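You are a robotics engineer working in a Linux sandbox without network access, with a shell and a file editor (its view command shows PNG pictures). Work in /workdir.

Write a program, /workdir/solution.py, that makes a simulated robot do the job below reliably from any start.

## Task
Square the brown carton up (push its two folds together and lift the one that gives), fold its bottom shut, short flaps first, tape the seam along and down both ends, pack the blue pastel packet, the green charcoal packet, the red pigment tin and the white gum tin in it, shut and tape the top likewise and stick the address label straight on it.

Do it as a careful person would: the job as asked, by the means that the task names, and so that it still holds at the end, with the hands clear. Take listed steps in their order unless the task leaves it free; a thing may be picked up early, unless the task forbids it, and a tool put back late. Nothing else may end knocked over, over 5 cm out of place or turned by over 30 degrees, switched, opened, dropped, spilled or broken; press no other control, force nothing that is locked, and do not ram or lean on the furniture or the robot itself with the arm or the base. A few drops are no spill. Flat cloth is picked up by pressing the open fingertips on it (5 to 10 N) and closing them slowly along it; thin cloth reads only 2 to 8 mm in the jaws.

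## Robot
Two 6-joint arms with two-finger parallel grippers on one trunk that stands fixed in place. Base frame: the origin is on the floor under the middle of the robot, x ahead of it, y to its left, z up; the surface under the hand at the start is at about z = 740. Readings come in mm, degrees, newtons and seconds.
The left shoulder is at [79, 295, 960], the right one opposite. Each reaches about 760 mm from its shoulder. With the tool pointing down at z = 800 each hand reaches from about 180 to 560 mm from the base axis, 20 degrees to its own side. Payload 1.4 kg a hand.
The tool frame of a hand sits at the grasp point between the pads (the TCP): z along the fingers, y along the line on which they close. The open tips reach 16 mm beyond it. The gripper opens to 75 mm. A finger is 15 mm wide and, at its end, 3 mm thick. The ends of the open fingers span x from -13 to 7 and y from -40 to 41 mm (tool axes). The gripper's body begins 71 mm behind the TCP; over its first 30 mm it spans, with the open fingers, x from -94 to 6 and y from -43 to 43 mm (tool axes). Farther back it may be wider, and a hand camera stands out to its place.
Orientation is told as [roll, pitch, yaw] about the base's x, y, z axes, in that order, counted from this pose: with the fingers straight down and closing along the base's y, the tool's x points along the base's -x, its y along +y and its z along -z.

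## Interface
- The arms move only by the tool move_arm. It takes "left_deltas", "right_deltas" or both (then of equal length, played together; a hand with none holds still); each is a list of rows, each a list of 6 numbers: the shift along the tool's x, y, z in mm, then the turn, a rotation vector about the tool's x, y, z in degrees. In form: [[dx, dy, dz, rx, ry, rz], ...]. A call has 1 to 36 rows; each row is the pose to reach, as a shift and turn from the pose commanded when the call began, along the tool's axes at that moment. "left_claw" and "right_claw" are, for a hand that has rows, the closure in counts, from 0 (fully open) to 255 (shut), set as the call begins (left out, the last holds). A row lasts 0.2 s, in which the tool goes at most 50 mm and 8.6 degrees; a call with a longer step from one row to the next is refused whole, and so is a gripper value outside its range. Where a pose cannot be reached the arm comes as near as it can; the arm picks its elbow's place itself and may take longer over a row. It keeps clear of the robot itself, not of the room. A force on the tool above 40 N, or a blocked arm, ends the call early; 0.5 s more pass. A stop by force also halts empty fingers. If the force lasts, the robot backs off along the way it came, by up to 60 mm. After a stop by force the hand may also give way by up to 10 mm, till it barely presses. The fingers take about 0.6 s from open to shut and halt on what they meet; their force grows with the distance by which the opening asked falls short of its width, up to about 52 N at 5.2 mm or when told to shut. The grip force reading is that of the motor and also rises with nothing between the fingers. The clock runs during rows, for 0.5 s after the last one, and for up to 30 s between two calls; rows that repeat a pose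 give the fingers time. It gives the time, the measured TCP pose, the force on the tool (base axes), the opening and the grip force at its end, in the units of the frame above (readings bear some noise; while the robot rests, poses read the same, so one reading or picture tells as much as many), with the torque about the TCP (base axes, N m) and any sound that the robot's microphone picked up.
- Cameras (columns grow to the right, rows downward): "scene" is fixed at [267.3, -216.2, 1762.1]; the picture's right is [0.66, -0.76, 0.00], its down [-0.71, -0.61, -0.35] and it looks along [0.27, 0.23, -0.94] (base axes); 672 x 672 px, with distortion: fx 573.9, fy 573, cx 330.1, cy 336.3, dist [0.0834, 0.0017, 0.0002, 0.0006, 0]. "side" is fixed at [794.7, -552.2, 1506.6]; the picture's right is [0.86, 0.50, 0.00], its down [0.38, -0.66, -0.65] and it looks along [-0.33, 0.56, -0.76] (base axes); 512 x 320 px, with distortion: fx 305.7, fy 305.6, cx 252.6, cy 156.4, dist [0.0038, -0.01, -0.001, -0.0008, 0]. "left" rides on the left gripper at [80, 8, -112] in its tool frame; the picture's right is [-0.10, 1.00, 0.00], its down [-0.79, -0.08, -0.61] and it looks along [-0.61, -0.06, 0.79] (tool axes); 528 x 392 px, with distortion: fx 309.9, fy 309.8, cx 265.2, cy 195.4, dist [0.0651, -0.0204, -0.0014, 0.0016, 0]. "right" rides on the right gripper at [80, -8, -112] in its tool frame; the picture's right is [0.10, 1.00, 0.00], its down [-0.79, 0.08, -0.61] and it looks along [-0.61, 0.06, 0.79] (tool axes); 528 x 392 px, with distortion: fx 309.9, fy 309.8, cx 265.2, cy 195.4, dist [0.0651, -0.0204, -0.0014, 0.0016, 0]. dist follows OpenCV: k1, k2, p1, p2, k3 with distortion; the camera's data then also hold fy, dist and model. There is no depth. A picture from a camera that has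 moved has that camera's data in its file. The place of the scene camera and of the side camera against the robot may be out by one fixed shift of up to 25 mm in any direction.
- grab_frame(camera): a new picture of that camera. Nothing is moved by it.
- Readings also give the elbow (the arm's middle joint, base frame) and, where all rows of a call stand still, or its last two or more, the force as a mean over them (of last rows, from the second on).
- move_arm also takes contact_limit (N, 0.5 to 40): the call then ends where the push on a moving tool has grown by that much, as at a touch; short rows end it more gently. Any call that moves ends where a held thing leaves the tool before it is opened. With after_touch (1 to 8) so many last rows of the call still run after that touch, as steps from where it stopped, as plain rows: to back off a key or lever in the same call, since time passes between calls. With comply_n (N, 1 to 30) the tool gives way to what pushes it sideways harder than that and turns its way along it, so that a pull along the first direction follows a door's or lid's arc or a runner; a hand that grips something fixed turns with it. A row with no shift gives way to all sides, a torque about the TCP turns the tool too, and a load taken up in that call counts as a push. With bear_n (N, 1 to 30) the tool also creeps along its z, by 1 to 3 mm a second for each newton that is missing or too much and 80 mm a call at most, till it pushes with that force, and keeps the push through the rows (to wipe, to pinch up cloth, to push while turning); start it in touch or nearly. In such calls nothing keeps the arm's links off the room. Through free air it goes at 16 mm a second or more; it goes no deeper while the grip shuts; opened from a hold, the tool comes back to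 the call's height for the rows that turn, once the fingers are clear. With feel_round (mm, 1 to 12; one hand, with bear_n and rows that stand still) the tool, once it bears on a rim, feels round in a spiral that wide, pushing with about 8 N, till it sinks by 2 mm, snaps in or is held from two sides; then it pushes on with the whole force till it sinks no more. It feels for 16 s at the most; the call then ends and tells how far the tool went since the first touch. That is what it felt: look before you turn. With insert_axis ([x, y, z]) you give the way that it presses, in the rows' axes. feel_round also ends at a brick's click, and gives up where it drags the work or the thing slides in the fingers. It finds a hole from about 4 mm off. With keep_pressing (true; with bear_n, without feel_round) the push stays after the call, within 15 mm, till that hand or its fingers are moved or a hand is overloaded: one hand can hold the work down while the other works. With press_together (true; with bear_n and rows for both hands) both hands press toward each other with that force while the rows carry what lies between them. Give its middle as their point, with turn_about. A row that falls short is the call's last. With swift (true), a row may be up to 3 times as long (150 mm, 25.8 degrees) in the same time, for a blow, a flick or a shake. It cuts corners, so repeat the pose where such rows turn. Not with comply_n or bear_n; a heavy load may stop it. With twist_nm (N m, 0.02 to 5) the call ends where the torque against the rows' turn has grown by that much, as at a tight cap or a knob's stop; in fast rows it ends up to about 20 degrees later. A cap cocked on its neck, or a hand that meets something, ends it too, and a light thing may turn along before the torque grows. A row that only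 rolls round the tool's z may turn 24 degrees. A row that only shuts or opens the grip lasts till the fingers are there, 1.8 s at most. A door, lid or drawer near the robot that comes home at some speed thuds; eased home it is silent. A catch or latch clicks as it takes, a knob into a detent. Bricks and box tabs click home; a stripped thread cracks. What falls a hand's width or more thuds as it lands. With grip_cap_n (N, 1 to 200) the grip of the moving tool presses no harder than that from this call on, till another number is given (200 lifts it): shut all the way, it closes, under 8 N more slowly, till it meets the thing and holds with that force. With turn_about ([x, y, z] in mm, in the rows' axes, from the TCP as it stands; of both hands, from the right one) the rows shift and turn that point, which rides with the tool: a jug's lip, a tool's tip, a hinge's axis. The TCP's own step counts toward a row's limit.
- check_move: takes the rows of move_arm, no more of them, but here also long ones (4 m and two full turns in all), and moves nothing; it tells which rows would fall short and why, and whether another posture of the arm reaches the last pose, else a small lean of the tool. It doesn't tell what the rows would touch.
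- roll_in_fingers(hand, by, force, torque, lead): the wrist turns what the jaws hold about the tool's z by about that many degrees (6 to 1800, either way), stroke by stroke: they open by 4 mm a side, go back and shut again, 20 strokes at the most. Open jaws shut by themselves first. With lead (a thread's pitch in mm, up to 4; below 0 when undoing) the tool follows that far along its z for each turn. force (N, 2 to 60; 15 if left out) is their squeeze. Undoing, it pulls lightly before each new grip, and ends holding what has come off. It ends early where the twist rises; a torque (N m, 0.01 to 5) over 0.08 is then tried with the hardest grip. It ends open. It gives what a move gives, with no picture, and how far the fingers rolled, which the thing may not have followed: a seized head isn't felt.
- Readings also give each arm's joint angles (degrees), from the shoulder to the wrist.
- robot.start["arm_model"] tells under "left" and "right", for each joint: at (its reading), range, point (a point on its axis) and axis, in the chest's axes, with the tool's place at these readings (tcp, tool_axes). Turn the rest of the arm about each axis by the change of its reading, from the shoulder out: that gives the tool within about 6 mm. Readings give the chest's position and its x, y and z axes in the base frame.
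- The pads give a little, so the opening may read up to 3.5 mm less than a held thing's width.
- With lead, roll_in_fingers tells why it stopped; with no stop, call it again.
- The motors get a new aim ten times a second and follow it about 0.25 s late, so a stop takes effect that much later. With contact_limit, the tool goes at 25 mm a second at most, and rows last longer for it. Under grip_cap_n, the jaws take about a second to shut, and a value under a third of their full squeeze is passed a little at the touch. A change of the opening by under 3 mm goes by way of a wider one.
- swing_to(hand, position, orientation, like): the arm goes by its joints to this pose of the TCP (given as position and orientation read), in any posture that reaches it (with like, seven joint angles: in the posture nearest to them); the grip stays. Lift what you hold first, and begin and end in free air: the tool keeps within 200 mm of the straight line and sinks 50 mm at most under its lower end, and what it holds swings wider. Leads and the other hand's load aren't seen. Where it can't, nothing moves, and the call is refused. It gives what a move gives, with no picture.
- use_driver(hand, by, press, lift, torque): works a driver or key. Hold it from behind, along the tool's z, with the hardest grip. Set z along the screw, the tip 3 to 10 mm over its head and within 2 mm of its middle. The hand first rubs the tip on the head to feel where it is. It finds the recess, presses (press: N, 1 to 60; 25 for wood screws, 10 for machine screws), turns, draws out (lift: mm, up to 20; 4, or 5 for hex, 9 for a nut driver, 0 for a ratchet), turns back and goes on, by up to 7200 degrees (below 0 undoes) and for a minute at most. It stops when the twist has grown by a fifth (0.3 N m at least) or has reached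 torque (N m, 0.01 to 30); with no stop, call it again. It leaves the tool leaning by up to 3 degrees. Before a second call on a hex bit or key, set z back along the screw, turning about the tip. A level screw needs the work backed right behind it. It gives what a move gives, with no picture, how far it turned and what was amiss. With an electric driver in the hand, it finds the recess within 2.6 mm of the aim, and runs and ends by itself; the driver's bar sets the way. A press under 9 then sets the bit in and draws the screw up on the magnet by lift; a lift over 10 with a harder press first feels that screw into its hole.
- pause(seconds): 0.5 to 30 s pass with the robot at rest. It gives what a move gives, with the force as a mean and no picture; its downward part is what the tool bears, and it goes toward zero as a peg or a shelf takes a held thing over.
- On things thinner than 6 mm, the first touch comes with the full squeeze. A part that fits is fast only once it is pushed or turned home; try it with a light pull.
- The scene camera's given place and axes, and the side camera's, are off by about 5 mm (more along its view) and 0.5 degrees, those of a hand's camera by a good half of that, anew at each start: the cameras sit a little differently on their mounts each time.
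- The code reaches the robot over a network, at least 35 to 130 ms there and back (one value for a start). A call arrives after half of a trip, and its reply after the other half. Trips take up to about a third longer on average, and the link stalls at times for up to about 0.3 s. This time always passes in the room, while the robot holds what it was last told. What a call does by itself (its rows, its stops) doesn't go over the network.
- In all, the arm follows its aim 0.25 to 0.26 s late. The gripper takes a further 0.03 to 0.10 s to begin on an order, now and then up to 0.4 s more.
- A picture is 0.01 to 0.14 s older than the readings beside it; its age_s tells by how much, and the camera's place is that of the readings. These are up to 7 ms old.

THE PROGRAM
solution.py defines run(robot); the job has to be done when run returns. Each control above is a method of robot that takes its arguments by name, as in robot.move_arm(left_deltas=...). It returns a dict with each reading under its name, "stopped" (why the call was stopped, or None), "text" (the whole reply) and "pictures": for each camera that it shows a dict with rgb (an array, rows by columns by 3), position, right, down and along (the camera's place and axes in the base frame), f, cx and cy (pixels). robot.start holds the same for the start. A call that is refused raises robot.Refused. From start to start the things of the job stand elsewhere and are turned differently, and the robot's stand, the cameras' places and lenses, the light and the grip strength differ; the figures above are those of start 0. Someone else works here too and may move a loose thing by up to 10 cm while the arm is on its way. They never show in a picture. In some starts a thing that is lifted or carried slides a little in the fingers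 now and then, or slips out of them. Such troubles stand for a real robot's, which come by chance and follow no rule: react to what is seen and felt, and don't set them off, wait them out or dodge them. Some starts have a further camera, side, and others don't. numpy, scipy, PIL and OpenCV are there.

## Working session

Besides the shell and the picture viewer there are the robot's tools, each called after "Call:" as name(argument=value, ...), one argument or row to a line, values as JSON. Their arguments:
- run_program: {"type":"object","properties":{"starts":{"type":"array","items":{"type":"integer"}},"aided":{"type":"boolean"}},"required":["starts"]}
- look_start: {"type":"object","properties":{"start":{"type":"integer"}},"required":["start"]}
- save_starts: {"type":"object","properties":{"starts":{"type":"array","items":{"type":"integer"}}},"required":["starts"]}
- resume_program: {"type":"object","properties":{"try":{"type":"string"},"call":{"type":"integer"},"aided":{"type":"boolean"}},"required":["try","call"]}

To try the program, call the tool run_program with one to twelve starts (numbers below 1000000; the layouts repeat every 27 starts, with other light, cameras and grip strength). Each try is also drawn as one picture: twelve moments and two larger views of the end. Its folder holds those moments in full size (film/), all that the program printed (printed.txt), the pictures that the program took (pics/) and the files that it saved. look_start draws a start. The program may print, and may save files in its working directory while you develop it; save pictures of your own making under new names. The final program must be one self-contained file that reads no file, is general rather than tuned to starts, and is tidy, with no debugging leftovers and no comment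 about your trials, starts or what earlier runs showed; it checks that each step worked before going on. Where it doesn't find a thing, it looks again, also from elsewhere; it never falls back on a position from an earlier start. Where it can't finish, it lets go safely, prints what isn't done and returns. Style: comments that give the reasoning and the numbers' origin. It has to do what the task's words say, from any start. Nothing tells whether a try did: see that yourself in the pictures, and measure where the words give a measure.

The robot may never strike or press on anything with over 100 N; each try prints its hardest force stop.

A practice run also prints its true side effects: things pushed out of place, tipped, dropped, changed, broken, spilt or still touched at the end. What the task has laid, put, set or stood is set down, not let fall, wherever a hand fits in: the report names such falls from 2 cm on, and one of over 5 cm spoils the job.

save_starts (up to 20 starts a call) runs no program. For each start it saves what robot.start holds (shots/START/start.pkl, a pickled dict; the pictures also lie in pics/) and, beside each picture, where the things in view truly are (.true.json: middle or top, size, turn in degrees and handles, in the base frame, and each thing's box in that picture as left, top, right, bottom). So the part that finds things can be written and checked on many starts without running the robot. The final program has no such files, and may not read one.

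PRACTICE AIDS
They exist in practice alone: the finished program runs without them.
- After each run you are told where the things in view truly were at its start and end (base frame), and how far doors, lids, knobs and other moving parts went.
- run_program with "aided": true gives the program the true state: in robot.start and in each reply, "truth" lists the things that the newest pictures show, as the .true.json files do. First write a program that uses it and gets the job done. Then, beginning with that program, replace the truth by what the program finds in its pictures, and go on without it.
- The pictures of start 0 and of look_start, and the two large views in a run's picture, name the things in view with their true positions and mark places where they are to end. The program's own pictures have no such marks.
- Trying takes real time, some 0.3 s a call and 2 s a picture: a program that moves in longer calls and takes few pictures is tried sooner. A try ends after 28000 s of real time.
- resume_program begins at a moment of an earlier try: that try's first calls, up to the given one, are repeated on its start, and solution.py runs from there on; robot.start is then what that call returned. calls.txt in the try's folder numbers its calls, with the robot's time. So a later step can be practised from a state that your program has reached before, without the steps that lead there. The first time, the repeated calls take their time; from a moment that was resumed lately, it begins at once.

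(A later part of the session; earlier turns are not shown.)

View /workdir/v/b_l.png

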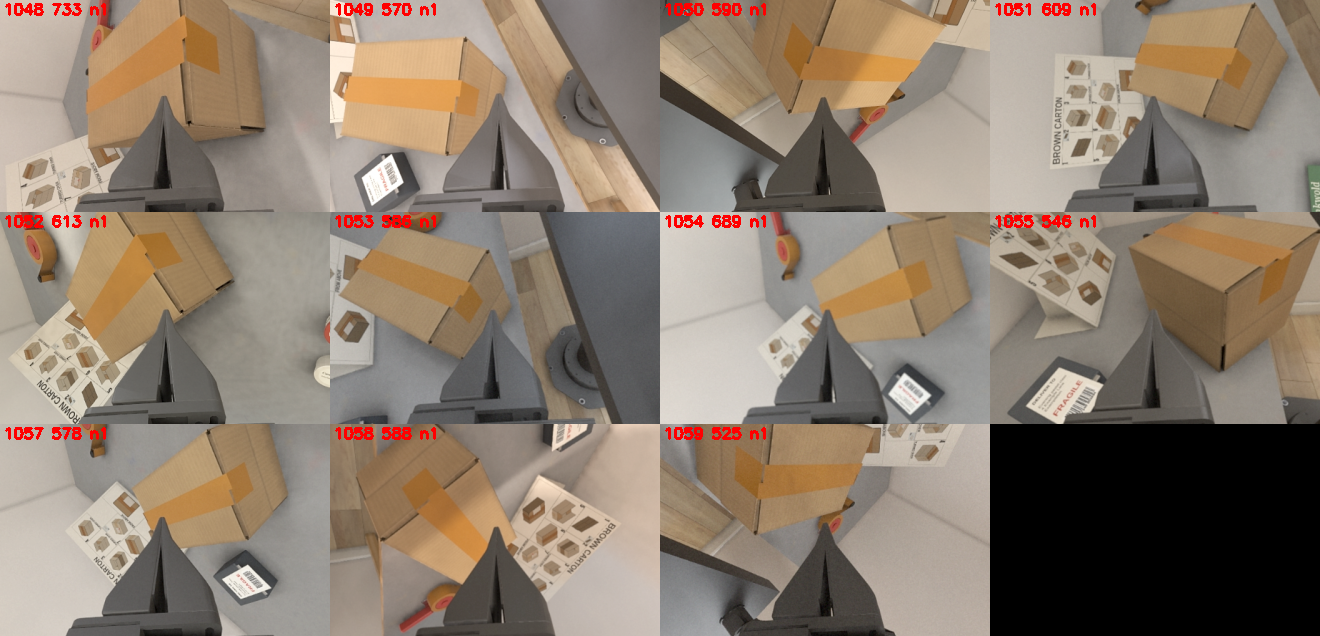

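View /workdir/v/b_r.png

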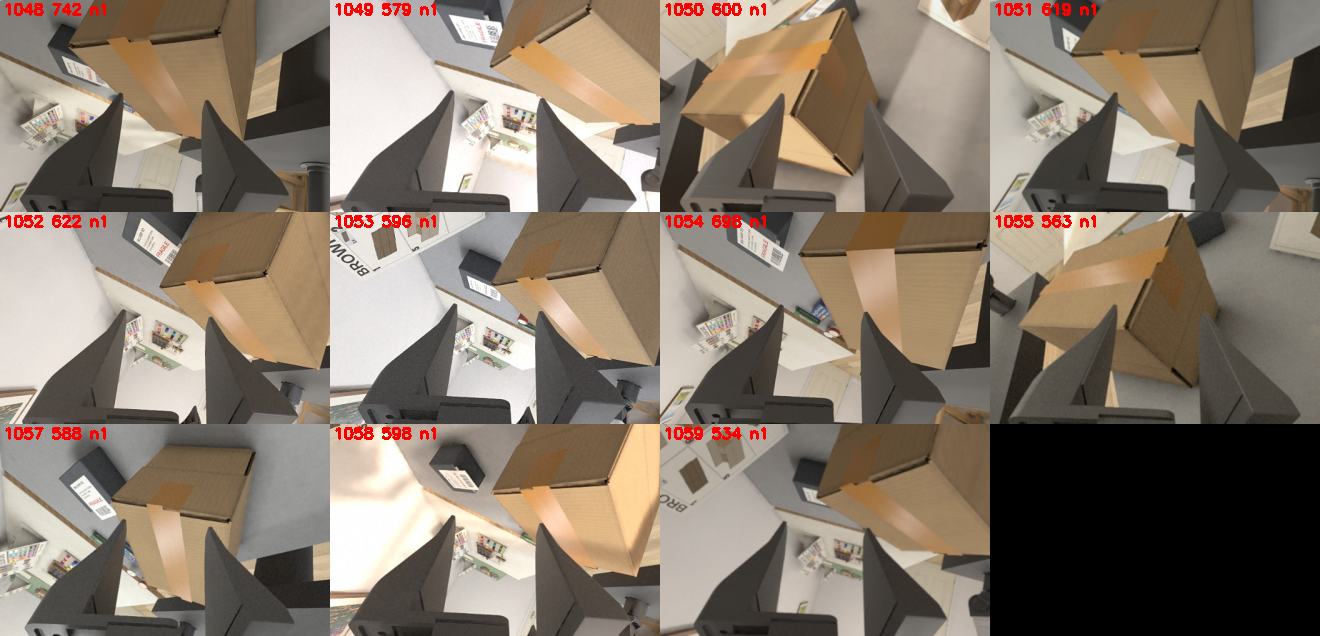

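View /workdir/v/t_l.png

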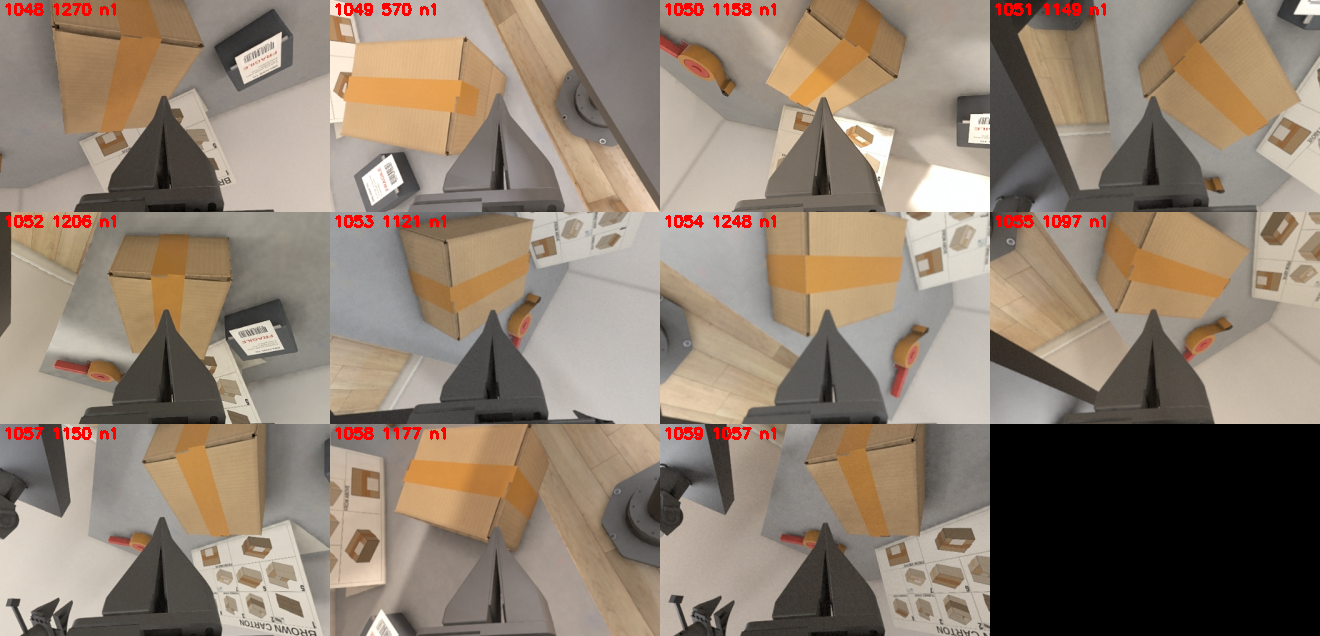

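View /workdir/v/t_r.png

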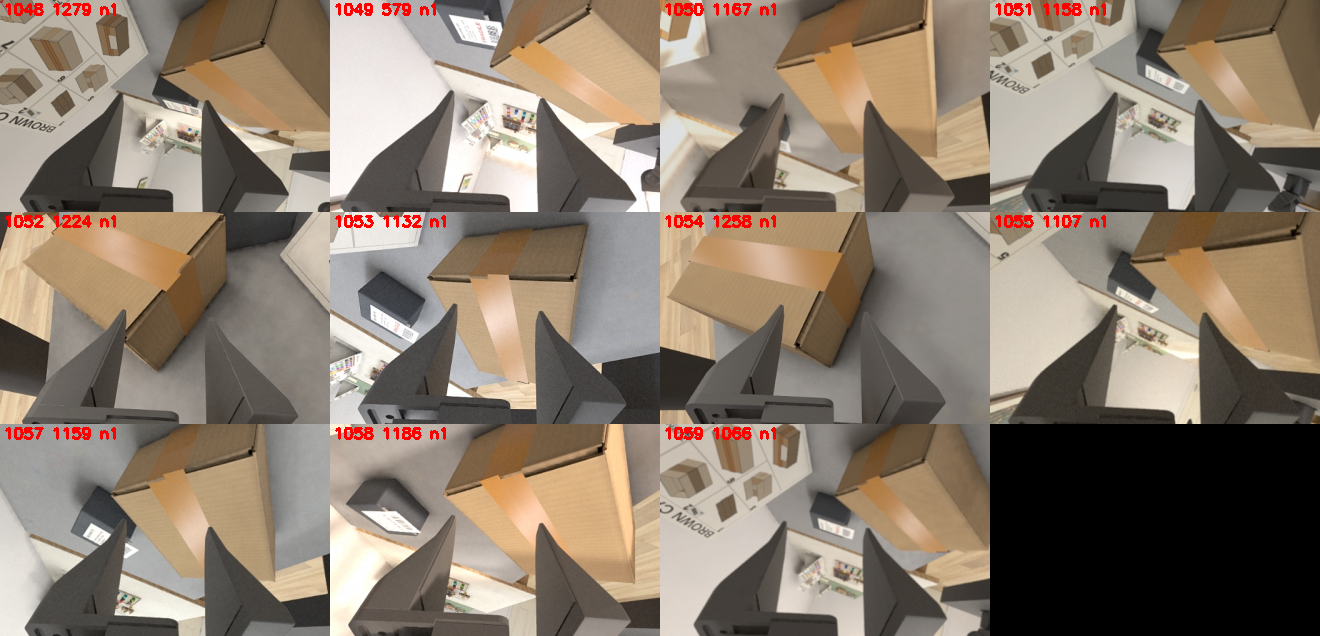

